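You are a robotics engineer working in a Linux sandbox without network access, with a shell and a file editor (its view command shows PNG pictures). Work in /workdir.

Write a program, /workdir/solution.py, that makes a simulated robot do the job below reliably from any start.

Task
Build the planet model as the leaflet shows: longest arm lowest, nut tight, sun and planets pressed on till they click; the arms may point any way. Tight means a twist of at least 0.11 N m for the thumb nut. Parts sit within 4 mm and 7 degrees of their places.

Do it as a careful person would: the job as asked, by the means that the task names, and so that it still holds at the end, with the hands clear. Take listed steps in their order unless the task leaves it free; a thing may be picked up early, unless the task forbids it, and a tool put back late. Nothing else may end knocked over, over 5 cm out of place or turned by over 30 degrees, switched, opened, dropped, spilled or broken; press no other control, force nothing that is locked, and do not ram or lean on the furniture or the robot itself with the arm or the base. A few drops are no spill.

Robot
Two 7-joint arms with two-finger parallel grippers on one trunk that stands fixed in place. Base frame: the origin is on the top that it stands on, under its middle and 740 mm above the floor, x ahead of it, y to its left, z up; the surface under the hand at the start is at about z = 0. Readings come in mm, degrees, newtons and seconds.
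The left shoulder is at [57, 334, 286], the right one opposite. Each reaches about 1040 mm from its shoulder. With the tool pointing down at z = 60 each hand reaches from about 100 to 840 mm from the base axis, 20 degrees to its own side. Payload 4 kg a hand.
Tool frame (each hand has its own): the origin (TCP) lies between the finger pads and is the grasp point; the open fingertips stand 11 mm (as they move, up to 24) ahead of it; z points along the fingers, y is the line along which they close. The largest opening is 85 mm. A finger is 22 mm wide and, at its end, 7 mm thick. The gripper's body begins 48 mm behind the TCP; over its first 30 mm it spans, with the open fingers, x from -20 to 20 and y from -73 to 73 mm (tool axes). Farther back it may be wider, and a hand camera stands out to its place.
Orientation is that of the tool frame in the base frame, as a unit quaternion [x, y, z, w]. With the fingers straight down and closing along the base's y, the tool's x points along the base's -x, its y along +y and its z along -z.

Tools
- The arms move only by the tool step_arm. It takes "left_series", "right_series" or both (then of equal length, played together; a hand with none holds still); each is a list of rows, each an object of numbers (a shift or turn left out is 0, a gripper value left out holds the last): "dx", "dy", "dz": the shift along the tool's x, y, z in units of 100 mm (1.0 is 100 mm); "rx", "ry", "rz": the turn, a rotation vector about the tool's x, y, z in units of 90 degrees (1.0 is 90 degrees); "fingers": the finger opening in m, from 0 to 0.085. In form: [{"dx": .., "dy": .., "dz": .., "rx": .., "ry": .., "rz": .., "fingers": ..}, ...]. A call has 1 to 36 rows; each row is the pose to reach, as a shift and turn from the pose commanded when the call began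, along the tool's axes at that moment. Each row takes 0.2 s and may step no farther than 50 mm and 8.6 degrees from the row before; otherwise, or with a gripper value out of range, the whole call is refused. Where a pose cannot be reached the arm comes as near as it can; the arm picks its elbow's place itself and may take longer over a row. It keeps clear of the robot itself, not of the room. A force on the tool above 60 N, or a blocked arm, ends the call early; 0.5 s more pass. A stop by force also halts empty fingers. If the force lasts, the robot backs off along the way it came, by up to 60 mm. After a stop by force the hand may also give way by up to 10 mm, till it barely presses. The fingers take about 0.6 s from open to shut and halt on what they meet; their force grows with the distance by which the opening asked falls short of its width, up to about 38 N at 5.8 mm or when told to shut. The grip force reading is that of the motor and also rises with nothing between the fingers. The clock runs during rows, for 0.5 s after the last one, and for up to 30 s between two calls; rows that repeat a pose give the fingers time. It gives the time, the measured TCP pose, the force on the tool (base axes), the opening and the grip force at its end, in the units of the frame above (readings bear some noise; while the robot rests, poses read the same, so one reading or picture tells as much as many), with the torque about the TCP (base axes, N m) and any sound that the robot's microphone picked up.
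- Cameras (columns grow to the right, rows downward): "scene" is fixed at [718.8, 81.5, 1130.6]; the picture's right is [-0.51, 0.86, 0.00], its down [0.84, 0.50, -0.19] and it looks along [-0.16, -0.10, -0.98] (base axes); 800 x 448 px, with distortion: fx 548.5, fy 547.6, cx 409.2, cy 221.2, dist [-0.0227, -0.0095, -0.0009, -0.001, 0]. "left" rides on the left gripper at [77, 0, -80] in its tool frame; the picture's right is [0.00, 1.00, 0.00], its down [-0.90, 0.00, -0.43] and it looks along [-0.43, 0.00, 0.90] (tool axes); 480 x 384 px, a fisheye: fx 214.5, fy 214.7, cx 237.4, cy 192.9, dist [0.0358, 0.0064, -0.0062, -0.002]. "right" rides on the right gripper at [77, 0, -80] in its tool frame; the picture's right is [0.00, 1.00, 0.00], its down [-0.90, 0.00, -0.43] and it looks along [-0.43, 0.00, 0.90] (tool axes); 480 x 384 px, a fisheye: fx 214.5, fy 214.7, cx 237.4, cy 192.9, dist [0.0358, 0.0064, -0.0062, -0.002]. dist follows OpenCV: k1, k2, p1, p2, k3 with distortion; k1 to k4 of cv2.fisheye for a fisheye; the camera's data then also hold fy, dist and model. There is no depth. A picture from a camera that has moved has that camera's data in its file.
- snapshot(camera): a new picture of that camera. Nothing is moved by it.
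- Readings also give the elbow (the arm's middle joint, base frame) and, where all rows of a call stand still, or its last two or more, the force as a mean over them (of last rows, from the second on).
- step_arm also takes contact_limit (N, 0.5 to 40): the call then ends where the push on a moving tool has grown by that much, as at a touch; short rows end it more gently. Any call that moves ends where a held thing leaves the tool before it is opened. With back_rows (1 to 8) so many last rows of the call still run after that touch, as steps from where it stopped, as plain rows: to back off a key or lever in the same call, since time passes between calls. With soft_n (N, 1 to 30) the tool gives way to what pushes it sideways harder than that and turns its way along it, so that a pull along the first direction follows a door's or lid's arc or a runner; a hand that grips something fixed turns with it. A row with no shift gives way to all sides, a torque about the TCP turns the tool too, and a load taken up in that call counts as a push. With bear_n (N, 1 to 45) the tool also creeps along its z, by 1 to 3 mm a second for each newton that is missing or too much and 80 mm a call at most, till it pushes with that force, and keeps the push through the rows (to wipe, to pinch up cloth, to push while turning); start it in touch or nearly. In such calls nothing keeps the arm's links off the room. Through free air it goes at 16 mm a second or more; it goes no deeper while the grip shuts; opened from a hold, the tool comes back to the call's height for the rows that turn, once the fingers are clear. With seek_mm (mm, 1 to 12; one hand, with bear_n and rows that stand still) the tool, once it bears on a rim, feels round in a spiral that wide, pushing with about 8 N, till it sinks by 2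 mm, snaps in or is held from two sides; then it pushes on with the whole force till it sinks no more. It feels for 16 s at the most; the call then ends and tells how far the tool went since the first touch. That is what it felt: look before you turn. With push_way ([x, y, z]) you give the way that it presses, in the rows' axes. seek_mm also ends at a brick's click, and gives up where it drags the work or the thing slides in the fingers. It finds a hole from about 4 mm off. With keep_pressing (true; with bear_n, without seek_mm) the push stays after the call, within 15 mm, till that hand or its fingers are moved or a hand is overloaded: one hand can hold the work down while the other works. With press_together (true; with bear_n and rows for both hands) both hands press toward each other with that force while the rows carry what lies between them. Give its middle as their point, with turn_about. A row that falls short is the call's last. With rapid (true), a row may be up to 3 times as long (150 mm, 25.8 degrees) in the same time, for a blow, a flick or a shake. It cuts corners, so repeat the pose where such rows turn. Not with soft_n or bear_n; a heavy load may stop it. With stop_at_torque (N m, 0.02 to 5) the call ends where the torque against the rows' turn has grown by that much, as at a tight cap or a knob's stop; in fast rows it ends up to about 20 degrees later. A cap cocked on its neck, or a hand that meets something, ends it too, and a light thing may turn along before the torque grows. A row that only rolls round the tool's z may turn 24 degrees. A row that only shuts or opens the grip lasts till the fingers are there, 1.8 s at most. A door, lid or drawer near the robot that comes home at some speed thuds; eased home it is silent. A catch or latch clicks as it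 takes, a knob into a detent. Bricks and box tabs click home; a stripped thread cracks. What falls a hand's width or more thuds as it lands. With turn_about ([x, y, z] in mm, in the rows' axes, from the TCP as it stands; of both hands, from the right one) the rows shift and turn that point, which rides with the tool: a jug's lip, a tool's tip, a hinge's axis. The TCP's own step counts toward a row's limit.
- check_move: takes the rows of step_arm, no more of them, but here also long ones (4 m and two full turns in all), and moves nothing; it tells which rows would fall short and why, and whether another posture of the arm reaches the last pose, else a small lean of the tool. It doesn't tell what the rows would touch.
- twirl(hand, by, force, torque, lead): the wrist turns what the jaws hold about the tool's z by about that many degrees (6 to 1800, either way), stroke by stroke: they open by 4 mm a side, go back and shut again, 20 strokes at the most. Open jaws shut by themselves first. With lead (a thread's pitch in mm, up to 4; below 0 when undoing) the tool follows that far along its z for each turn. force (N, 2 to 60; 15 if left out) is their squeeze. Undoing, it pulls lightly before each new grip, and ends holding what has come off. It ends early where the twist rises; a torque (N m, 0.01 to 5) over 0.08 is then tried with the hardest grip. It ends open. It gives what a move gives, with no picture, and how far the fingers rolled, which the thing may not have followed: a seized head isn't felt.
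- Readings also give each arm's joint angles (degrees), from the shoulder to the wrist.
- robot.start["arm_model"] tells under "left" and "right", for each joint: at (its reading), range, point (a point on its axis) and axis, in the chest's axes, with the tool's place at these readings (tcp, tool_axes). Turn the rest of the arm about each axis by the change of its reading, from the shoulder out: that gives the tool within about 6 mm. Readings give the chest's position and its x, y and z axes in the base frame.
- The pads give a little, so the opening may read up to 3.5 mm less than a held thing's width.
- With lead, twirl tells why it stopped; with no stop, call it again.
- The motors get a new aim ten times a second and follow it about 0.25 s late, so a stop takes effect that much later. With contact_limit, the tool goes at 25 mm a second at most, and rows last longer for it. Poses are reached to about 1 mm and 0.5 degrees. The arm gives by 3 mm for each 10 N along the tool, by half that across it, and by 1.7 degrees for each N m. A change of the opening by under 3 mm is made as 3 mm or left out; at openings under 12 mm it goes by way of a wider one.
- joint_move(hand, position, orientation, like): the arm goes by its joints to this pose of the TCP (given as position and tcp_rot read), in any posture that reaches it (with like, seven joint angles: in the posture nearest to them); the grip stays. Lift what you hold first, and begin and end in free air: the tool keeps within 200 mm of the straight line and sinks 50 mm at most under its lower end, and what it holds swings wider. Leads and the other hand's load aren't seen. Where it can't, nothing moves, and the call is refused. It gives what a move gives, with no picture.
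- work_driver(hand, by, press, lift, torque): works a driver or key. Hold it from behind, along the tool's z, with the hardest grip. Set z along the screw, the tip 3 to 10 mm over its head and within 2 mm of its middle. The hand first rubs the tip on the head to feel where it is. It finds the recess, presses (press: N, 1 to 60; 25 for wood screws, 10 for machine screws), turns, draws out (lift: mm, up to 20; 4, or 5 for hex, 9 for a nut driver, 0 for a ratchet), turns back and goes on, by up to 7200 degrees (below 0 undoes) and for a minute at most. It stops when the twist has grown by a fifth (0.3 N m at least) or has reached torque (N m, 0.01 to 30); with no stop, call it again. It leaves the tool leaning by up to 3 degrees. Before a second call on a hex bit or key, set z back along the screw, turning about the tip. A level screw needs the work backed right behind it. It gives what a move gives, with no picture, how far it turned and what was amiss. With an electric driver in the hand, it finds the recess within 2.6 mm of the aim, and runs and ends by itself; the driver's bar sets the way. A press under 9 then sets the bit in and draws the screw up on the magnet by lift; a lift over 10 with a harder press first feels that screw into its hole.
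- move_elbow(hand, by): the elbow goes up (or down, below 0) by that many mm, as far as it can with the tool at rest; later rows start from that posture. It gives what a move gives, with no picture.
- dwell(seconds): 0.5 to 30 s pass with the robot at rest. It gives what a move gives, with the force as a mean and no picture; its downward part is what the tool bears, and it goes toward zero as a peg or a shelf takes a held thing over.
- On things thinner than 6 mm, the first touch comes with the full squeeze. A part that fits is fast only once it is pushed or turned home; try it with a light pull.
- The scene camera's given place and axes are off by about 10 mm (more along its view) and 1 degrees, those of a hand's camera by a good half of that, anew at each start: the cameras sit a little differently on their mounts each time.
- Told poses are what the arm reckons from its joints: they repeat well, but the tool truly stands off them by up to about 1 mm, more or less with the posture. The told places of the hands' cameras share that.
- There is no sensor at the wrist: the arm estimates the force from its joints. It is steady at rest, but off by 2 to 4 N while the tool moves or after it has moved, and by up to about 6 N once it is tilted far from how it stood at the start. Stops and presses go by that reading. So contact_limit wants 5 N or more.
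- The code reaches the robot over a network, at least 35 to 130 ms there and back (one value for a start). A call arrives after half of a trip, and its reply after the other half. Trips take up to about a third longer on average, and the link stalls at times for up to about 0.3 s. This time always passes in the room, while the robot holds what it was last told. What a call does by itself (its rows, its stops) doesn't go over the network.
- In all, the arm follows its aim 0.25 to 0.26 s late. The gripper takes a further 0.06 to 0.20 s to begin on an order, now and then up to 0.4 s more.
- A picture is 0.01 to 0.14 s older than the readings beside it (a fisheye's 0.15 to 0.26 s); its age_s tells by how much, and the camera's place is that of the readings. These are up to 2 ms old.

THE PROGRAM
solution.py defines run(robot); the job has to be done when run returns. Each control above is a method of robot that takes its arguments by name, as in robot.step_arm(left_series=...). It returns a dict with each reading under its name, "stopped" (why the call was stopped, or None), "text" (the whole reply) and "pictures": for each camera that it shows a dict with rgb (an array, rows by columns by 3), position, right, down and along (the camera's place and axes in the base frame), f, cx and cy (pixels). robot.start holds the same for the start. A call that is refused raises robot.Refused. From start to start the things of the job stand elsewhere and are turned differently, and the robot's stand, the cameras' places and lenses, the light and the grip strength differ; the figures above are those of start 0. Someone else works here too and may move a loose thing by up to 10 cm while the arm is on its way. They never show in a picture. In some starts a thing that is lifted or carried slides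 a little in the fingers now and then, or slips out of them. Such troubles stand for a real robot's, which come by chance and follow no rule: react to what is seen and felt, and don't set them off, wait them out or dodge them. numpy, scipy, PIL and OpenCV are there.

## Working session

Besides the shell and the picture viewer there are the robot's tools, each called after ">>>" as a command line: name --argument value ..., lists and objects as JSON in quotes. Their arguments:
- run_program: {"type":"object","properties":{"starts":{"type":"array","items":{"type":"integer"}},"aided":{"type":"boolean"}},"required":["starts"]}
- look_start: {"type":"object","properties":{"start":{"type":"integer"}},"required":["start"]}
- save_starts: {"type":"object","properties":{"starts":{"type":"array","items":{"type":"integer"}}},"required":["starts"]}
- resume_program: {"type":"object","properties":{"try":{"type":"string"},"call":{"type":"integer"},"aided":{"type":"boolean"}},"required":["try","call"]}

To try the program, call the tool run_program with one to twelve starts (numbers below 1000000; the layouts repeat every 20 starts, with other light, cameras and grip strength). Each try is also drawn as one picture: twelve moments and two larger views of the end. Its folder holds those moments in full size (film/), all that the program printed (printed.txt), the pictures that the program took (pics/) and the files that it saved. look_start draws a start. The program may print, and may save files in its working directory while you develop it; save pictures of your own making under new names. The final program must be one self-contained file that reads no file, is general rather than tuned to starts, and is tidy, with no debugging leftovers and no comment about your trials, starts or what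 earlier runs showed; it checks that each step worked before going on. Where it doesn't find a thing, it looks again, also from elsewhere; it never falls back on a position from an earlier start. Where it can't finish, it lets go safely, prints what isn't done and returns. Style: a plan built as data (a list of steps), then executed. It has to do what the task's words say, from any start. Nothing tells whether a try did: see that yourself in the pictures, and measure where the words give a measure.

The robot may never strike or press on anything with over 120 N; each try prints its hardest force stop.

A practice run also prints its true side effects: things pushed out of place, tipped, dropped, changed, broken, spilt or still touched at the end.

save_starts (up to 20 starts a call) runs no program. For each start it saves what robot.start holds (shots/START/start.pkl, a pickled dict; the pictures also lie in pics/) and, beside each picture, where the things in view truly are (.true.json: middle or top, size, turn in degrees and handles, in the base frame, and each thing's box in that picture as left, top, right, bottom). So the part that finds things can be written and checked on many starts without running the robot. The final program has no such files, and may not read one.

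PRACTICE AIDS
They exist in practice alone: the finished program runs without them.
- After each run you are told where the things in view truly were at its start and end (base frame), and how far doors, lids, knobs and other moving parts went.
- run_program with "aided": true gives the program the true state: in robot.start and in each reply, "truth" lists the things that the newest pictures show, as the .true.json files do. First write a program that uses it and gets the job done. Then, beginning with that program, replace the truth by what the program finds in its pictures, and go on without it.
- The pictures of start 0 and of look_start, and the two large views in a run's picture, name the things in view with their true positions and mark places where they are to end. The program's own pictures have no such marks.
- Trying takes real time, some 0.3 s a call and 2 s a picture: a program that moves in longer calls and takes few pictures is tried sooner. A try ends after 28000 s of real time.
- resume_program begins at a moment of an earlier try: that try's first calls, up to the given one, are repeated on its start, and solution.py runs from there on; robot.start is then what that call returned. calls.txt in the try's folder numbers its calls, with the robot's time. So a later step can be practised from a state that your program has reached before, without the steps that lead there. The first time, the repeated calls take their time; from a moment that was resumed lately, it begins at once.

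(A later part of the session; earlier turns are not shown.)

```bash
cd /workdir/dev; ls; wc -l p*.py devhelp.py e0.py; cat build.sh; cat e0.py; cat devhelp.py; cat /tmp/d3.txt | tail -40; ps aux | grep dry | head
```

```text
ba.py
build.sh
cals.pkl
crop.py
devhelp.py
dial.py
dry.py
dry.sh
e0.py
e1.py
e2.py
e3.py
e4.py
e5.py
e6.py
e7.py
ed1.py
ed10.py
ed11.py
ed2.py
ed3.py
ed4.py
ed5.py
ed6.py
ed7.py
ed8.py
ed9.py
gridv.py
lg.sh
lib0.py
mkstates.py
mont.py
off.py
old
p1_geom.py
p2_kin.py
p3_parts.py
p4_view.py
p5_room.py
p6_model.py
p7_shop.py
p8_skills.py
p9_build.py
pr.sh
resume.json
show.py
states.pkl
sub.py
t.py
t1.py
t2.py
t3.py
t4.py
t5.py
t6.py
t_kin.py
tdet.py
tinsp.py
vis.py
   118 p1_geom.py
   191 p2_kin.py
    74 p3_parts.py
   174 p4_view.py
   150 p5_room.py
   338 p6_model.py
   199 p7_shop.py
   281 p8_skills.py
   395 p9_build.py
   123 devhelp.py
     1 e0.py
  2044 total
#!/bin/bash
cd /workdir; cat $(ls dev/p[0-9]*_*.py | sort -V) dev/devhelp.py dev/$1 > solution.py; python3 -m py_compile solution.py


import pickle, time, os, sys, traceback, json
np.set_printoptions(suppress=True,linewidth=250,precision=2)
def say(r):
    return [l[:100] for l in r['text'].split('\n') if not l.startswith(('left_','right_','chest','t:','truth')) and 'joints allow' not in l]
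def st(H,r=None):
    return f"p={H.pose.p} F={H.read('ft_force')} gap={H.gap} {say(r) if r else ''}"
LOG=open('log.txt','w',buffering=1);DEV={'n':0,'t':0,'tag':'','calls':0,'keys':set(),'truth':{}}
def log(*a): print(f"{DEV['t']:.0f}",*a,file=LOG)
_call=Hand.call
def call(self,control,**k):
    DEV['calls']+=1
    r=_call(self,control,**k);DEV['t']=r.get('t',DEV['t']);DEV['reply']=r
    if set(r)-DEV['keys']: log('    keys',{k:str(r[k])[:60] for k in set(r)-DEV['keys'] if DEV['calls']>1});DEV['keys']|=set(r)
    for t in r.get('truth') or []:
        n=t['name']
        if 'arm' in n: n={236:'Neptune',212:'Uranus',181:'Saturn',147:'Jupiter',123:'Mars',104:'Earth',85:'Venus',67:'Mercury'}.get(round(t['size'][0]),'?')+' arm'
        elif 'ball' in n: n=n.split()[1].capitalize()
        elif 'collar' in n: n='collar'
        DEV['truth'][n]=t
    if control not in('snapshot','dwell'):
        log('      #%d'%DEV['calls'],self.side[0],control[:5],{a[:7]:(len(b) if isinstance(b,list) else b) for a,b in k.items() if a!='hand'},st(self,r),self.read('joint angles').round().astype(int),'dr%.0f'%self.elbow_drift(),DEV.get('b') and DEV['b'].room and 'wall%.0f'%DEV['b'].room.wall_distance(self.read('elbow')))
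    if ('bear_n' in k or k.get('contact_limit')==6) and r.get('truth') and DEV.get('part'):
        T=DEV['truth'];n=DEV['part']
        log('       truth',*[(m[-8:],T[m]['centre'],T[m]['tilt'],T[m]['yaw']) for m in ('planet model base',n,n+' arm') if m in T])
    return r
Hand.call=call
_init=View.__init__
def init(self,hand,picture):
    _init(self,hand,picture);self.n=DEV['n'];DEV['n']+=1
    pic=dict(picture);pic.update(rgb=cv2.imencode('.png',np.asarray(picture['rgb']))[1],side=hand.side,tcp=hand.pose.p,quat=hand.read('tcp_rot'),gap=hand.gap,truth=DEV.get('reply',{}).get('truth'),mount=hand.mount_error,mat=hand.mat_tone,tag=DEV['tag'])
    b=DEV.get('b')
    if b: pic['parts']={n:(p.pose and (p.pose.p,p.pose.R),p.holder and p.holder.side,p.grip and (p.grip.p,p.grip.R),p.mounted) for n,p in b.parts.items()};pic['post']=b.post
    pickle.dump(pic,open(f'v{self.n:03d}.pkl','wb'));log('     view',self.n)
View.__init__=init
def brief(x):
    if isinstance(x,Pose): return f"<{x.p.round(1)} tilt{angle_between(x.R[:,2],UP):.0f}@{bearing(x.R[:,2]):.0f} x@{bearing(x.R[:,0]):.0f}>"
    if isinstance(x,Part): return x.name
    if isinstance(x,Hand): return x.side
    if isinstance(x,View): return 'v%d'%x.n
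    if isinstance(x,(list,tuple)): return '['+' '.join(map(brief,x[:5]))+']'
    if isinstance(x,(float,np.floating)): return '%.2f'%x
    if callable(x): return ''
    return str(x)
def tru(p):
    t=DEV['truth'].get(p.name)
    if not t: return ''
    c=np.array(t['centre'])
    if isinstance(p,Arm): c=c-(t['size'][0]/2-25)*heading(t['yaw'])-UP*(t['size'][2]/2-4.5)
    return f"true{c.round(1)} tilt{t['tilt']} yaw{t['yaw']}"
def traced(cls,name,after=None,tag=False):
    f=getattr(cls,name)
    def g(self,*a,**k):
        t0=time.process_time()
        if tag: DEV['tag']=name+' '+' '.join(brief(x) for x in a[:1]);log(' >',DEV['tag'])
        r=f(self,*a,**k)
        log('  =',name,brief(self) if isinstance(self,Part) else '',*[brief(x) for x in a[:2] if not isinstance(x,(Plan,np.ndarray))],'->',brief(r),after(self,*a) if after else '',f'({time.process_time()-t0:.1f}s)')
        return r
    setattr(cls,name,g)
traced(Handling,'locate',lambda s,p:brief(p.pose)+tru(p),True)
traced(Handling,'choose_grasp');traced(Handling,'search_for',None,True)
traced(Handling,'pick',lambda s,p:brief(p.grip)+str(p.width),True)
traced(Handling,'inspect_socket',lambda s,p:brief(p.grip),True);traced(Handling,'set_down',lambda s,p:brief(p.pose),True)
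traced(Part,'fit_in_hand',lambda s,v:brief(s.grip));traced(Ball,'find_socket')
traced(Builder,'measure_post',lambda s,v:brief(s.post));traced(Builder,'measure_arms',lambda s:[round(bearing(a.pose.R[:,0])) for a in s.mounted_arms()],True)
traced(Builder,'best_goal');traced(Builder,'thread_on',None,True);traced(Builder,'confirm',lambda s,p,*h:brief(s.note)+tru(p),True);traced(Builder,'press_home',None,True);traced(Builder,'choose_hold');traced(Builder,'measure_pin',lambda s,*a:brief(getattr(s,'note',0)))
traced(Builder,'aim_ball',None,True)
_search=Part.search
def search(self,plan):
    notes=[];f=self.fit
    def fit(v,p):
        r=f(v,p);notes.append('%.2f'%r[1]);return r
    c=self.candidates
    def cand(plan):
        r=c(plan);notes.append('scores '+' '.join('%.2f'%x[0] for x in r[:3])+' q');return r
    self.fit,self.candidates=fit,cand
    try: r=_search(self,plan)
    finally: del self.fit,self.candidates
    log('   search',self.name,*notes,brief(r));return r
Part.search=search
def save_state(b,name):
    robot=b.robot;b.robot=None
    for h in b.hands: h.robot=None
    class P(pickle.Pickler):
        def persistent_id(s,o): return o.__name__ if isinstance(o,type) and globals().get(o.__name__) is o and o.__module__==__name__ else None
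    with open(name,'wb') as f: P(f).dump(b)
    b.robot=robot
    for h in b.hands: h.robot=robot
def load_state(robot,name):
    class U(pickle.Unpickler):
        def persistent_load(s,n): return globals()[n]
    b=U(open(name,'rb')).load();b.robot=robot;fresh=model_parts()
    for h in b.hands: h.robot=robot;h.aim=getattr(h,'aim',h.pose);h.sounds=''
    for n,p in b.parts.items():
        p.clicked=getattr(p,'clicked',p.mounted)
        for k,v in vars(fresh[n]).items():
            if k not in('pose','last_seen','holder','grip','width','taken','stood_upright','mounted','clicked','not_at','poor_grips'): setattr(p,k,v)
    if not hasattr(b,'parked'):
        b.parked={}
        for h in b.hands: h.links.limits[4:6]=(-120,120),(6,117);h.links.hand_length=309.5
        b.choose_parking()
    return b
_carry=carry_out
def carry_out(b,action,names):
    DEV['b']=b;DEV['part']=names and names[0];k=[i for i,s in enumerate(PLAN) if s[1].__name__==action.__name__ and s[2]==names][0]-1
    save_state(b,f'state{k}.pkl');log('STEP',k,PLAN[k+1][0],'after call',DEV['calls']+DEV.get('c0',0))
    return _carry(b,action,names)
_print=print
def print(*a,**k):
    if 'file' not in k: log('PRINT',*a);a=(f"{DEV['t']:.0f}",)+a
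    if 'file' in k or a[1]!='done:': _print(*a,**k)
_run=run
def run(robot):
    try:
        if robot.start.get('t',0)>5: resume(robot)
        else: _run(robot)
    except BaseException:
        log(traceback.format_exc());raise
    print('end',DEV['calls'],'calls',DEV['n'],'views')
def resume(robot):
    d,k,last=json.load(open('/workdir/dev/resume.json'));b=load_state(robot,f'/workdir/runs/{d}/state{k}.pkl')
    for words,action,names in PLAN[k+1:last+2]:
        if not carry_out(b,action,names): print('not done',words);break
20 OK t1463 cpu30 {} j6=16(stock) miss=0(end) wall=87(sun) arms=107(sun)
21 OK t1817 cpu78 {'Uranus arm': 2, 'Mercury': 4, 'Jupiter': 3} j6=13(Jupiter arm) miss=0(end) wall=57(stock) arms=107(sun)
22 OK t1966 cpu44 {'Venus': 3, 'Jupiter': 3, 'Uranus': 3, 'Neptune': 3} j6=-17(Jupiter) miss=0(end) wall=50(Jupiter) arms=107(sun)
23 OK t1616 cpu28 {'Mars': 3, 'Jupiter': 3} j6=16(stock) miss=0(end) wall=87(sun) arms=107(sun)
24 FAIL t524 cpu52 {} j6=15(stock) miss=0(end) wall=79(Earth arm) arms=184(Earth arm)
       [nut]   there is no room to take nut
25 OK t1758 cpu35 {'Venus': 3, 'Jupiter': 3, 'sun': 2} j6=5(Saturn arm) miss=0(end) wall=74(stock) arms=107(sun)
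26 OK t1815 cpu40 {'Uranus arm': 2, 'Venus': 3, 'Jupiter': 3, 'sun': 2} j6=10(Jupiter) miss=0(end) wall=46(stock) arms=107(sun)
27 OK t1437 cpu28 {} j6=16(stock) miss=0(end) wall=55(stock) arms=107(sun)
28 OK t1702 cpu29 {'Earth': 3, 'Uranus': 3} j6=2(Uranus arm) miss=0(end) wall=87(Venus) arms=107(sun)
29 OK t1962 cpu68 {'Mercury': 4, 'Venus': 3, 'Uranus': 4} j6=9(Venus) miss=0(end) wall=56(stock) arms=107(sun)
30 OK t1482 cpu38 {'Venus': 3} j6=15(stock) miss=0(end) wall=85(Venus) arms=105(sun)
31 OK t1390 cpu22 {} j6=16(stock) miss=0(end) wall=71(Venus arm) arms=107(sun)
32 OK t1749 cpu48 {'Earth': 4, 'Neptune': 3} j6=15(stock) miss=0(end) wall=71(Venus arm) arms=105(sun)
33 OK t1682 cpu35 {'Neptune': 3, 'sun': 4} j6=14(Neptune) miss=0(end) wall=86(Uranus arm) arms=107(sun)
34 OK t2001 cpu58 {'Mercury': 4, 'Venus': 3, 'Earth': 3, 'Neptune': 2} j6=13(Uranus arm) miss=0(end) wall=56(stock) arms=107(sun)
35 OK t1531 cpu51 {'Uranus': 4} j6=15(stock) miss=0(end) wall=70(Saturn) arms=105(sun)
36 OK t1830 cpu53 {'nut': 2, 'Mercury': 3, 'Jupiter': 4} j6=13(Mercury) miss=0(end) wall=56(Jupiter) arms=107(sun)
37 OK t1398 cpu23 {} j6=16(stock) miss=0(end) wall=87(Jupiter) arms=107(sun)
38 OK t2011 cpu89 {'Neptune arm': 2, 'collar': 2, 'Mercury': 4, 'Venus': 3, 'sun': 4} j6=16(stock) miss=0(end) wall=64(Saturn) arms=107(sun)
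39 OK t1778 cpu38 {'Venus': 3, 'Uranus': 3, 'sun': 3} j6=11(Neptune arm) miss=0(end) wall=87(nut) arms=107(sun)
40 OK t1546 cpu33 {'Mercury': 3} j6=16(stock) miss=0(end) wall=87(sun) arms=107(sun)
41 OK t1790 cpu56 {'Mercury': 4, 'sun': 3} j6=14(Saturn arm) miss=0(end) wall=43(sun) arms=107(sun)
42 OK t2059 cpu66 {'Mercury': 3, 'Venus': 3, 'Uranus': 4, 'Neptune': 3} j6=-19(Uranus) miss=0(end) wall=44(Uranus) arms=107(sun)
agent     6902  0.0  0.0   4320  2592 ?        S    13:40   0:00 grep dry
```

```bash
pkill -f dry.py; cd /workdir/dev; ./build.sh e0.py; cat p7_shop.py p8_skills.py
```

```text
# ---------------------------------------------------------------- moving about without touching anything

CARRY_HEIGHT = 200.0


def viewing_pose(target, distance, axes, back=10.0, aside=0.0):
    """The tool's pose that shows a point at this distance from the camera, back degrees towards the fingers."""
    ahead = np.array([77 - distance * math.sin(math.radians(back)), aside, distance * math.cos(math.radians(back)) - 80])
    return Pose(target - axes @ ahead, axes)


class Workshop:
    """The two hands and all that is known about the things around them."""

    def __init__(self, robot):
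        readings = {name: value for name, value in robot.start.items() if name.startswith(("left_", "right_"))}
        self.robot, self.hands = robot, [Hand(robot, side, readings) for side in ("left", "right")]
        self.room = self.post = None
        self.parts, self.pegs, self.parked = model_parts(), np.zeros((0, 4)), {}

    def other(self, hand):
        return self.hands[hand is self.hands[0]]

    def nearer_hands(self, point):
        return sorted(self.hands, key=lambda hand: -point[1] * hand.links.column[1])

    def held_by(self, hand):
        return [part for part in self.parts.values() if part.holder is hand]

    def obstacles(self, without=()):
        """Balls (x, y, z, radius) that fill the post, the pegs and all parts that are not held."""
        post = [[*at_height(self.post, z), 4.5] for z in np.arange(POST_TOP - 4, FIRST_SEAT, -5)]
        parts = [part.filling() for part in self.parts.values() if part.pose and not part.holder and part not in without]
        return np.concatenate([post, self.pegs] + parts)

    def ground_distance(self, points):
        from_post = np.linalg.norm(points[..., :2] - self.post[:2], axis=-1)
        dial = np.maximum(from_post - DIAL_RADIUS - 1, points[..., 2] - np.where(from_post < 28, FIRST_SEAT, DIAL_TOP))
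        return np.minimum(self.room.floor_distance(points), dial)

    def gripper_room(self, pose, gap, obstacles):
        """The room that the gripper has at a pose beyond what it needs; the pads need least."""
        boxes = gripper_boxes(gap)
        needed = np.array([1.0] * 4 + [4.0] * 4 + [4.5] * 7)
        corners = pose.to_world(box_points(boxes))
        room = min((self.ground_distance(corners).min(1) - needed + 0.4).min(),
                   (self.room.wall_distance(corners).min(1) - needed - 8).min())
        near = obstacles[np.linalg.norm(obstacles[:, :3] - pose.p + 150 * pose.R[:, 2], axis=1) < 250]
        if len(near):
            gaps = box_distance(pose.to_local(near[:, :3])[:, None], boxes[:, :3], boxes[:, 3:]) - near[:, 3:]
            room = min(room, (gaps - needed).min())
        return room

    def arm_room(self, hand, pose, mind_other=True):
        """The degrees or millimetres that the arm has to spare at a pose; below zero it cannot be there."""
        q = hand.links.solve(pose)
        if q is None:
            return -99.0
        links = hand.links.middle_line(q)
        room = min(hand.links.slack(q) - 3, self.room.wall_distance(links[:-5]).min() - 75, links[:-5, 2].min() - 90)
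        if mind_other and self.other(hand) in self.parked:
            room = min(room, np.linalg.norm(links[:, None] - self.parked[self.other(hand)][1], axis=-1).min() - 140)
        return room

    def load_room(self, balls, obstacles):
        """The room that a part with this filling would have."""
        between = np.linalg.norm(balls[:, None, :3] - obstacles[:, :3], axis=-1) - obstacles[:, 3]
        nearest = [between.min(1), self.ground_distance(balls[:, :3]), self.room.wall_distance(balls[:, :3]) - 8]
        return (np.minimum.reduce(nearest) - balls[:, 3]).min()

    def room_at(self, hand, pose, obstacles, gap=None):
        loads = [self.load_room(part.filling(pose @ part.grip), obstacles) for part in self.held_by(hand)]
        return min([self.gripper_room(pose, hand.gap if gap is None else gap, obstacles)] + loads)

    def can_stay(self, hand, pose, gap=None, room=8):
        return self.arm_room(hand, pose) > 2 and self.room_at(hand, pose, self.obstacles(), gap) > room

    def is_free(self, hand, way, gap, mind_other=True):
        """Close to things, the hand may only go straight up and down or along its fingers."""
        obstacles, start = self.obstacles(), hand.pose
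        least = min(-3, self.arm_room(hand, start, mind_other) - 3)
        for goal in way:
            shift, poses = goal.p - start.p, hand.between(start, goal, 12)
            straight = min(norm(shift[:2]), norm((shift @ goal.R)[:2])) < 4 and turned(goal.R, start.R) < 6
            ends = min(self.room_at(hand, end, obstacles, gap) for end in (start, goal))
            needed = np.clip(ends - 1.5, -np.inf if straight else 5, 12)
            if (any(self.arm_room(hand, pose, mind_other) < least for pose in poses[::-3])
                    or any(self.room_at(hand, pose, obstacles, gap) < needed for pose in poses)):
                return False
            start = goal
        return True

    def ways(self, hand, goal):
        """Lists of poses that lead to a goal: straight, by way of more and more height, and by way of the post."""
        yield [goal]
        start, heights = hand.pose, (130, CARRY_HEIGHT, 260, 330, 420)
        for detour, height, back_first, back_last in itertools.product((False, True), heights, (0, 60), (0, 60, 100)):
            first, last = backed(start, back_first), backed(goal, back_last)
            up, down = (Pose(at_height(end.p, max(end.p[2], height)), end.R) for end in (first, last))
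            over_post = Pose(at_height(self.post, height), tool_axes(self.outward(hand, self.post)))
            way = [first, up] + [over_post] * detour + [down] * (back_last < 100) + [last]
            yield [pose for pose, before in zip(way, [start] + way)
                   if all(norm(pose.p - twin.p) + turned(pose.R, twin.R) > 1 for twin in (before, goal))] + [goal]

    def way_to(self, hand, goal, gap=None, mind_other=True):
        return next((way for way in self.ways(hand, goal) if self.is_free(hand, way, max(hand.gap, gap or 0), mind_other)), None)

    def elbow_leeway(self, hand, way):
        """How far the elbow may swing out on a way without coming near a wall or straightening the wrist."""
        postures = [q for q in map(hand.links.solve, [hand.pose] + hand.path(way)) if q is not None]
        from_walls = [self.room.wall_distance(hand.links.forward(q)[1][3]) - 85 for q in postures]
        from_flipping = [5 * (q[5] - 10) for q in postures if q[5] * math.cos(math.radians(q[4])) < 12]
        return min(from_walls + from_flipping + [160.0])

    def travel(self, hand, goal, gap=None, mind_other=True):
        if mind_other:
            self.park(self.other(hand))
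        way = self.way_to(hand, goal, gap, mind_other)
        if not way:
            raise Trouble(f"the {hand.side} hand has no free way to {goal.p.round()}")
        hand.move(*way, gap=gap, leeway=self.elbow_leeway(hand, way))

    def park_at(self, hand, pose):
        """Set where a hand waits while the other one works."""
        self.parked[hand] = pose, hand.links.middle_line(hand.links.solve(pose))

    @contextlib.contextmanager
    def parked_at(self, hand, pose):
        usual = self.parked[hand]
        self.park_at(hand, pose)
        try:
            yield
        finally:
            self.parked[hand] = usual

    def park(self, hand):
        pose = self.parked[hand][0]
        if norm(pose.p - hand.pose.p) > 10:
            self.travel(hand, pose, mind_other=False)

    def outward(self, hand, point):
        """The yaw at which the camera faces away from the shoulder and the last joint is at its middle."""
        return bearing(point - hand.links.column)

    def look_at(self, point, distance, hands=None, yaw=None, aside=0.0):
        """A list with a view of a point from above, by the first hand and pose that can give it; or an empty one."""
        for pitch, farther, swing in itertools.product((0, 20, 40, -20), (0, 40, 100), (0, 45, -45, 90, -90, 140, -140)):
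            for hand in hands or self.nearer_hands(point):
                axes = tool_axes((self.outward(hand, point) if yaw is None else yaw) + swing, pitch)
                pose, gap = viewing_pose(point, distance + farther, axes, aside=aside), None if self.held_by(hand) else 85
                if self.can_stay(hand, pose, gap) and self.way_to(hand, pose, gap):
                    self.travel(hand, pose, gap)
                    return [hand.look()]
        return []

    def choose_parking(self):
        for hand in self.hands:
            angles = np.sign(hand.links.column[1]) * np.array([30, 15, 0])
            poses = (Pose(hand.links.column + 320 * heading(angle) + UP * 440, tool_axes(angle)) for angle in angles)
            self.park_at(hand, next((pose for pose in poses if self.can_stay(hand, pose, 85)), hand.pose))

    def find_room(self):
        """Find the model's base, the board and the leaflet, and turn both cameras outward."""
        views = [View(hand, self.robot.start["pictures"][hand.side]) for hand in self.hands]
        for hand in self.hands:
            hand.swing_to(Pose(at_height(hand.pose.p, 350), tool_axes(self.outward(hand, hand.pose.p))))
            views.append(hand.look())
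        self.post = find_dial(views)
        if self.post is None:
            raise Trouble("the model's base is not to be seen")
        for hand in self.hands:
            balance_colours(hand, [view for view in views if view.hand is hand], self.post)
        self.room = Room(views, self.post, [hand.links.column for hand in self.hands] + [np.zeros(3)])
        self.choose_parking()
        return views

    def calibrate(self, hand):
        """Look at the dial from several sides to learn how this hand's camera truly sits."""
        views, dial = [], self.post + UP * DIAL_TOP
        for yaw, pitch, distance, back, aside in ((70, 0, 260, 10, 0), (0, 0, 260, 15, -110), (0, 0, 200, 0, 0),
                                                  (0, 0, 260, 15, 110), (0, 25, 260, 15, 0), (-70, 0, 340, 10, 0),
                                                  (-70, 0, 210, 5, 0)):
            pose = viewing_pose(dial, distance, tool_axes(self.outward(hand, dial) + yaw, pitch), back, aside)
            if self.can_stay(hand, pose) and self.way_to(hand, pose):
                self.travel(hand, pose)
                views.append(hand.look())
        self.post = fit_mount(hand, views)
        balance_colours(hand, views, self.post)
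        return views

    def survey(self, hand, distance=290.0, rows=5):
        """Views of the board and the table round it, on this hand's side."""
        depth, length, _ = self.room.board
        spots = [(x, y) for number, y in enumerate(np.linspace(-length - 70, length + 30, rows))
                 for x in (-depth - 30, depth - 60)[::1 if number % 2 else -1]]
        points = [self.room.bench.to_world([x, y, 0]) for x, y in spots]
        points = [point for point in points if self.nearer_hands(point)[0] is hand]
        return [view for point in points[::1 if hand.side == "left" else -1] for view in self.look_at(point, distance)]

# ---------------------------------------------------------------- finding, taking and turning over parts

OPENING = 16.0
MOST_LEAN = 47.0
GOOD_GRASP = 25.0


Grasp = collections.namedtuple("Grasp", "cost hand pose width")


class Handling(Workshop):
    def loose_parts(self):
        return [part for part in self.parts.values() if not part.mounted and not part.holder]

    def base_filling(self):
        spots = [(x, y) for x, y in itertools.product(range(-80, 81, 8), repeat=2) if math.hypot(x, y) < 80]
        return np.array([[*(self.post + (x, y, DIAL_TOP - 8)), 8.0] for x, y in spots])

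    def ground(self, part):
        """A part cannot lie deeper than on the mat or the table."""
        lowest = self.room.floor_height(part.pose.p, -8) + part.half_height
        part.pose = part.pose.shifted(UP * max(0.0, lowest - part.pose.p[2]))

    def find(self, views, wanted, middle, reach):
        """Search the views for these loose parts, within reach of a point; those not found become unknown."""
        for part in wanted:
            part.pose = None
        self.pegs = self.pegs[np.abs(self.room.bench.to_local(self.pegs[:, :3]) - self.room.bench.to_local(middle)).max(1) > reach / 2]
        for arms in (True, False):
            known = self.obstacles()
            plan = Plan(views, self.room, np.concatenate([known, self.base_filling()]), middle, reach)
            for part in wanted:
                if isinstance(part, Arm) == arms:
                    part.pose = part.search(plan)
                    if part.pose:
                        self.ground(part)
                        plan.take_out(part)
        pegs = plan.pegs()
        self.pegs = np.concatenate([self.pegs, pegs[np.linalg.norm(pegs[:, :2] - middle[:2], axis=1) < 0.7 * reach]])

    def take_stock(self):
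        """Calibrate both cameras, look over the whole table and find every part."""
        views = self.find_room()
        for hand in self.hands:
            views += self.calibrate(hand) + self.survey(hand)
        self.room = Room(views, self.post, self.room.columns)
        self.find(views, self.loose_parts(), self.post, 1400)

    def is_gone(self, views, part):
        others = self.obstacles(without=[part])
        colour, seen = part.colour([view.without(others) for view in views], part.pose)
        return seen > 0.5 and colour < 0.2

    def review(self, views, part, middle, reach=170.0):
        """Find a part anew, and with it any neighbour that is no longer where it was."""
        moved = [other for other in self.loose_parts()
                 if other is part or not other.pose or norm(other.pose.p - middle) < reach and self.is_gone(views, other)]
        self.find(views, moved, middle, reach)

    def search_for(self, part, last_seen):
        """Look for a lost part round where it was, and then all over the table."""
        if last_seen is not None:
            views = [view for aside in (-70, 70) for view in self.look_at(at_height(last_seen, 0), 300, aside=aside)]
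            self.review(views, part, last_seen, 260)
        for distance, rows in ((290, 5), (220, 8)):
            if not part.pose:
                views = [view for hand in self.hands for view in self.survey(hand, distance, rows)]
                self.review(views, part, self.post, 1400)
        if not part.pose:
            part.not_at.clear()
            raise Trouble(f"{part.name} is nowhere to be seen")

    def locate(self, part):
        """Measure from close by how a loose part lies; returns the views."""
        last_seen = part.last_seen
        for _ in range(4):
            if not part.pose:
                self.search_for(part, last_seen)
            before, grasp = part.pose, self.choose_grasp(part, rough=True)
            hands, yaw = ([grasp.hand], yaw_of(grasp.pose.R)) if grasp else (None, None)
            views = [view for aside in (-50, 50) for view in self.look_at(before.p, 165, hands, yaw, aside) or self.look_at(before.p, 165)]
            self.review(views, part, before.p)
            if part.pose and norm(part.pose.p - before.p) < 25:
                if isinstance(part, Ball):
                    self.orient_ball(part, views, before)
                return views
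            last_seen = before.p
            part.not_at.append(before.p)
        raise Trouble(f"{part.name} is not where it seemed to be")

    def orient_ball(self, ball, views, before):
        """A socket that does not show from above points downward: as it did before, or straight down."""
        others = self.obstacles(without=[ball])
        socket = ball.find_socket([view.without(others) for view in views], ball.pose.p)
        if socket is not None:
            ball.pose = Pose(ball.pose.p, turn_onto(-UP, socket))
        elif not isinstance(ball, RingedBall):
            axis = before.R[:, 2] if before.R[2, 2] < 0.93 else UP
            ball.pose = Pose(ball.pose.p, turn_onto(UP, unit(at_height(axis, max(axis[2], 0.45)))))

    def pin_of(self, part):
        """The top of the pin or post that a part goes on."""
        arm = self.parts.get(f"{part.name} arm")
        return arm.pose.to_world(arm.pin) if arm else at_height(self.post, POST_TOP)

    def reach_over(self, hand, point):
        """The room that an arm has with its tool pointing down at a point."""
        return self.arm_room(hand, Pose(point + UP * 25, tool_axes(self.outward(hand, point))))

    def choose_grasp(self, part, rough=False):
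        """The best way to take a part that the gripper has room for, or None."""
        others, everything = self.obstacles(without=[part]), self.obstacles()
        handicap = {hand: 6 * rank + 50 * (self.reach_over(hand, self.pin_of(part)) < 7)
                    for rank, hand in enumerate(self.nearer_hands(part.pose.p))}
        best, chosen = np.inf, None
        for cost, pose, width in sorted(part.grips(), key=lambda grip: grip[0]):
            if cost >= best or rough and best < GOOD_GRASP:
                break
            cost += 25 * sum(turned(pose.R, R) < 25 for R in part.poor_grips)
            tight = pose.shifted(UP * 3 * rough)
            if cost >= best or min(self.gripper_room(tight, width, others), self.gripper_room(tight, width + OPENING, everything)) < 0:
                continue
            cost += 3 * max(0, 6 - self.gripper_room(pose.shifted(UP * 6), width + OPENING, others))
            for hand in self.hands:
                total = cost + handicap[hand] + (turned(pose.R, hand.pose.R) if norm(hand.pose.p - pose.p) < 200 else 180) / 30
                if total < best:
                    slack = min(self.arm_room(hand, backed(pose, by)) for by in (0, 45, 145))
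                    total += max(0, 25 - slack) / 3
                    if slack > 2 and total < best and min(self.gripper_room(backed(pose, by), width + OPENING, everything) for by in (15, 30, 45)) > 0:
                        best, chosen = total, Grasp(total, hand, pose, width)
        return chosen

    def pick(self, part):
        views = self.locate(part)
        grasp = self.choose_grasp(part)
        if not grasp:
            self.pegs = self.pegs[np.linalg.norm(self.pegs[:, :3] - part.pose.p, axis=1) > 60]
            grasp = self.choose_grasp(part)
        if not grasp:
            raise Trouble(f"there is no room to take {part.name}")
        _, hand, pose, width = grasp
        part.poor_grips.append(pose.R)
        self.travel(hand, backed(pose, 45), width + OPENING)
        view, planned = hand.look(), part.pose
        if self.is_gone([view], part):
            part.last_seen, part.pose, part.poor_grips = planned.p, None, []
            raise Trouble(f"{part.name} has been moved")
        others = self.obstacles(without=[part])
        part.pose = part.fit_once([seen.without(others) for seen in views + [view]], planned, (2.5, 1.5))[0]
        pose = pose.shifted(at_height(part.pose.p - planned.p, 0))
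        if isinstance(part, Ball) and angle_between(part.pose.R[:, 2], UP) < 5:
            part.pose = Pose(part.pose.p)
        hand.move(backed(pose, 22))
        touched = hand.feel(pose, 7)["stopped"]
        if touched and norm(hand.pose.p - pose.p) > 2.5:
            hand.move(backed(pose, 45))
            raise Trouble(f"the fingers met something beside {part.name}")
        hand.settle(backed(hand.pose, 0.7) if touched else pose, 0.7)
        hand.fingers(0)
        if not width - 3.8 < hand.gap < width + 1.8:
            held = hand.gap
            hand.fingers(width + OPENING)
            hand.move(backed(pose, 45))
            part.not_at += [part.pose.p] * (held < 9)
            raise Trouble(f"the fingers shut to {held:.0f} mm instead of holding {part.name}")
        part.holder, part.width, part.grip = hand, hand.gap, hand.pose.inverse() @ part.pose
        part.grip.p[1] *= isinstance(part, Arm) and width == BAR_WIDTH
        part.taken, part.stood_upright = part.grip.p, part.pose.R[2, 2] > 0.985
        part.not_at.clear()
        self.lift(hand)
        part.poor_grips.clear()

    def lift(self, hand, by=45.0):
        """Straight up if that is free, else back along the fingers."""
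        ways = [[hand.pose.shifted(UP * by)], [hand.pose.shifted(UP * 2), backed(hand.pose, by).shifted(UP * 2)]]
        hand.move(*next((way for way in ways if self.is_free(hand, way, hand.gap)), ways[1]))
        self.check_hold(hand)

    def check_hold(self, hand):
        for part in self.held_by(hand):
            if hand.gap < part.width - 3.0:
                part.last_seen, part.pose, part.holder = hand.pose.p, None, None
                raise Trouble(f"{part.name} slipped out of the fingers")

    def let_go(self, part, opening=OPENING):
        """Open a little so that the part settles between the fingers, then further, and draw back."""
        hand = part.holder
        part.pose, part.holder = hand.pose @ part.grip, None
        hand.fingers(max(part.width + 4, 12), 4)
        hand.fingers(part.width + opening)
        self.lift(hand)

    def showing_poses(self, ball):
        """Poses in which the hands face each other, with a held ball before the free hand's camera."""
        holder, viewer = ball.holder, self.other(ball.holder)
        side, obstacles = np.sign(holder.links.column[1]), self.obstacles()
        for y, x, height in itertools.product((0, -80, 80), (450, 510, 390, 570), (250, 310, 370)):
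            frame = Pose((x, y, height), turn([0, 25, 0]))
            looking, axes = frame @ Pose((0, side * 60, 0), tool_axes(side * 90, 90)), frame.R @ tool_axes(-side * 90, 80)
            showing = Pose(looking.to_world([62, 0, -15 - 2 * max(0, ball.radius - 12)]) - axes @ ball.grip.p, axes)
            if (all(self.arm_room(hand, pose, False) > 8 and self.room_at(hand, pose, obstacles, gap) > 15
                    for hand, pose, gap in ((holder, showing, None), (viewer, looking, 85), (viewer, backed(looking, 110), 85)))
                    and self.way_to(holder, showing) and self.way_to(viewer, backed(looking, 110), 85, False)):
                return showing, looking
        raise Trouble(f"there is no room to look under {ball.name}")

    def inspect_socket(self, ball):
        """Show a held ball to the other hand's camera, to see which way its socket points."""
        holder, viewer = ball.holder, self.other(ball.holder)
        showing, looking = self.showing_poses(ball)
        self.travel(holder, showing)
        ball.fit_in_hand(holder.look())
        self.travel(viewer, backed(looking, 110), 85, mind_other=False)
        viewer.move(looking)
        view = viewer.look()
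        viewer.move(backed(looking, 110))
        self.check_hold(holder)
        seen = fit_pose([view], ball.outline, holder.pose @ ball.grip, (2, 2, 2, 0.01, 0.01, 0.01), (9, 5, 3, 2))[0]
        socket = ball.find_socket([view], seen.p)
        if socket is None:
            axis = ball.grip.R[:, 2]
            ball.grip, ball.stood_upright = Pose(ball.grip.p, turn_onto(UP, unit(at_height(axis + [1e-3, 0, 0], max(axis[2], 0.0))))), False
        elif angle_between(socket @ holder.pose.R, -ball.grip.R[:, 2]) > 14 or not ball.stood_upright:
            ball.grip, ball.stood_upright = Pose(ball.grip.p, turn_onto(-UP, socket @ holder.pose.R)), False

    def righted(self, part):
        """The tool's axes and height that leave a held part on the mat as nearly upright as the fingers allow."""
        axis = part.grip.R[:, 2] * (np.sign(-part.grip.R[2, 2]) if isinstance(part, Ring) else 1)
        righting = rotvec_of(turn_onto(axis, -UP))
        may_fall = 3.5 if norm(righting) > 45 or not isinstance(part, Ball) else -0.4
        for share in np.linspace(min(1, 50 / (norm(righting) + 1e-6)), 0, 20):
            R = POINTING_DOWN @ turn(share * righting)
            balls = part.filling(Pose(np.zeros(3), R) @ part.grip)
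            lowest_part, lowest_finger = (balls[:, 2] - balls[:, 3]).min(), (box_points(gripper_boxes(part.width + 4)) @ R.T)[..., 2].min()
            if lowest_part - lowest_finger < may_fall:
                break
        height = BOARD_TOP - min(lowest_part + 0.3, lowest_finger - 0.6)
        return R, height, height + lowest_part - BOARD_TOP

    def roomy_spots(self, hand):
        """Spots of the mat, first those that are free all round, handy for both hands and near this one."""
        spots = plan_grid(self.room.bench, 35 - self.room.board[:2], self.room.board[:2] - 35, 35, BOARD_TOP).reshape(-1, 3)
        obstacles = self.obstacles()
        apart = np.linalg.norm(spots[:, None, :2] - obstacles[:, :2], axis=-1)
        roomy = np.minimum.reduce([apart.min(1) * 3, apart[:, obstacles[:, 2] > 20].min(1), self.room.wall_distance(spots) - 40,
                                   np.linalg.norm(spots - self.post, axis=1) - DIAL_RADIUS])
        awkward = sum((np.abs(np.linalg.norm(spots - either.links.column, axis=1) - 510) - 130).clip(0) for either in self.hands)
        merit = roomy.clip(max=110) - awkward / 5 - np.linalg.norm(spots - hand.pose.p, axis=1) / 25
        return spots[np.argsort(-merit - 999 * (roomy > 30))][:50]

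    def regrasp_cost(self, part, pose):
        """How good the next grasp of a held part would be if it lay at this pose."""
        held = part.holder
        part.holder, part.pose = None, pose
        grasp = self.choose_grasp(part)
        part.holder = held
        return grasp.cost if grasp else 999.0

    def set_down(self, part):
        """Put a held part on the mat, more upright than it was, where it can be taken better."""
        hand, obstacles = part.holder, self.obstacles()
        R, height, fall = self.righted(part)
        choices = []
        for spot, yaw in itertools.product(self.roomy_spots(hand), (0, 180, 90, -90, 45, -45, 135, -135)):
            axes = turn(UP * (self.outward(hand, spot) + yaw)) @ R
            pose = Pose(at_height(spot - axes @ part.grip.p, height), axes)
            if (sum(spot is choice[1] for choice in choices) < 3 and self.arm_room(hand, pose) > 8
                    and self.room_at(hand, pose.shifted(UP * 6), obstacles, part.width + OPENING) > 4
                    and self.can_stay(hand, pose.shifted(UP * 30), room=15) and self.way_to(hand, pose.shifted(UP * 15))):
                choices.append((self.regrasp_cost(part, (pose @ part.grip).shifted(-UP * fall)), spot, pose))
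                if choices[-1][0] < GOOD_GRASP + 3 * len(choices) or len(choices) > 20:
                    break
        if not choices:
            raise Trouble(f"there is no room to put {part.name} down")
        pose = min(choices, key=lambda choice: choice[0])[2]
        self.travel(hand, pose.shifted(UP * 15))
        hand.move(pose.shifted(UP * 5))
        hand.feel(pose, 6, 1.5)
        self.let_go(part)
        part.pose = part.pose.shifted(-UP * fall)
```

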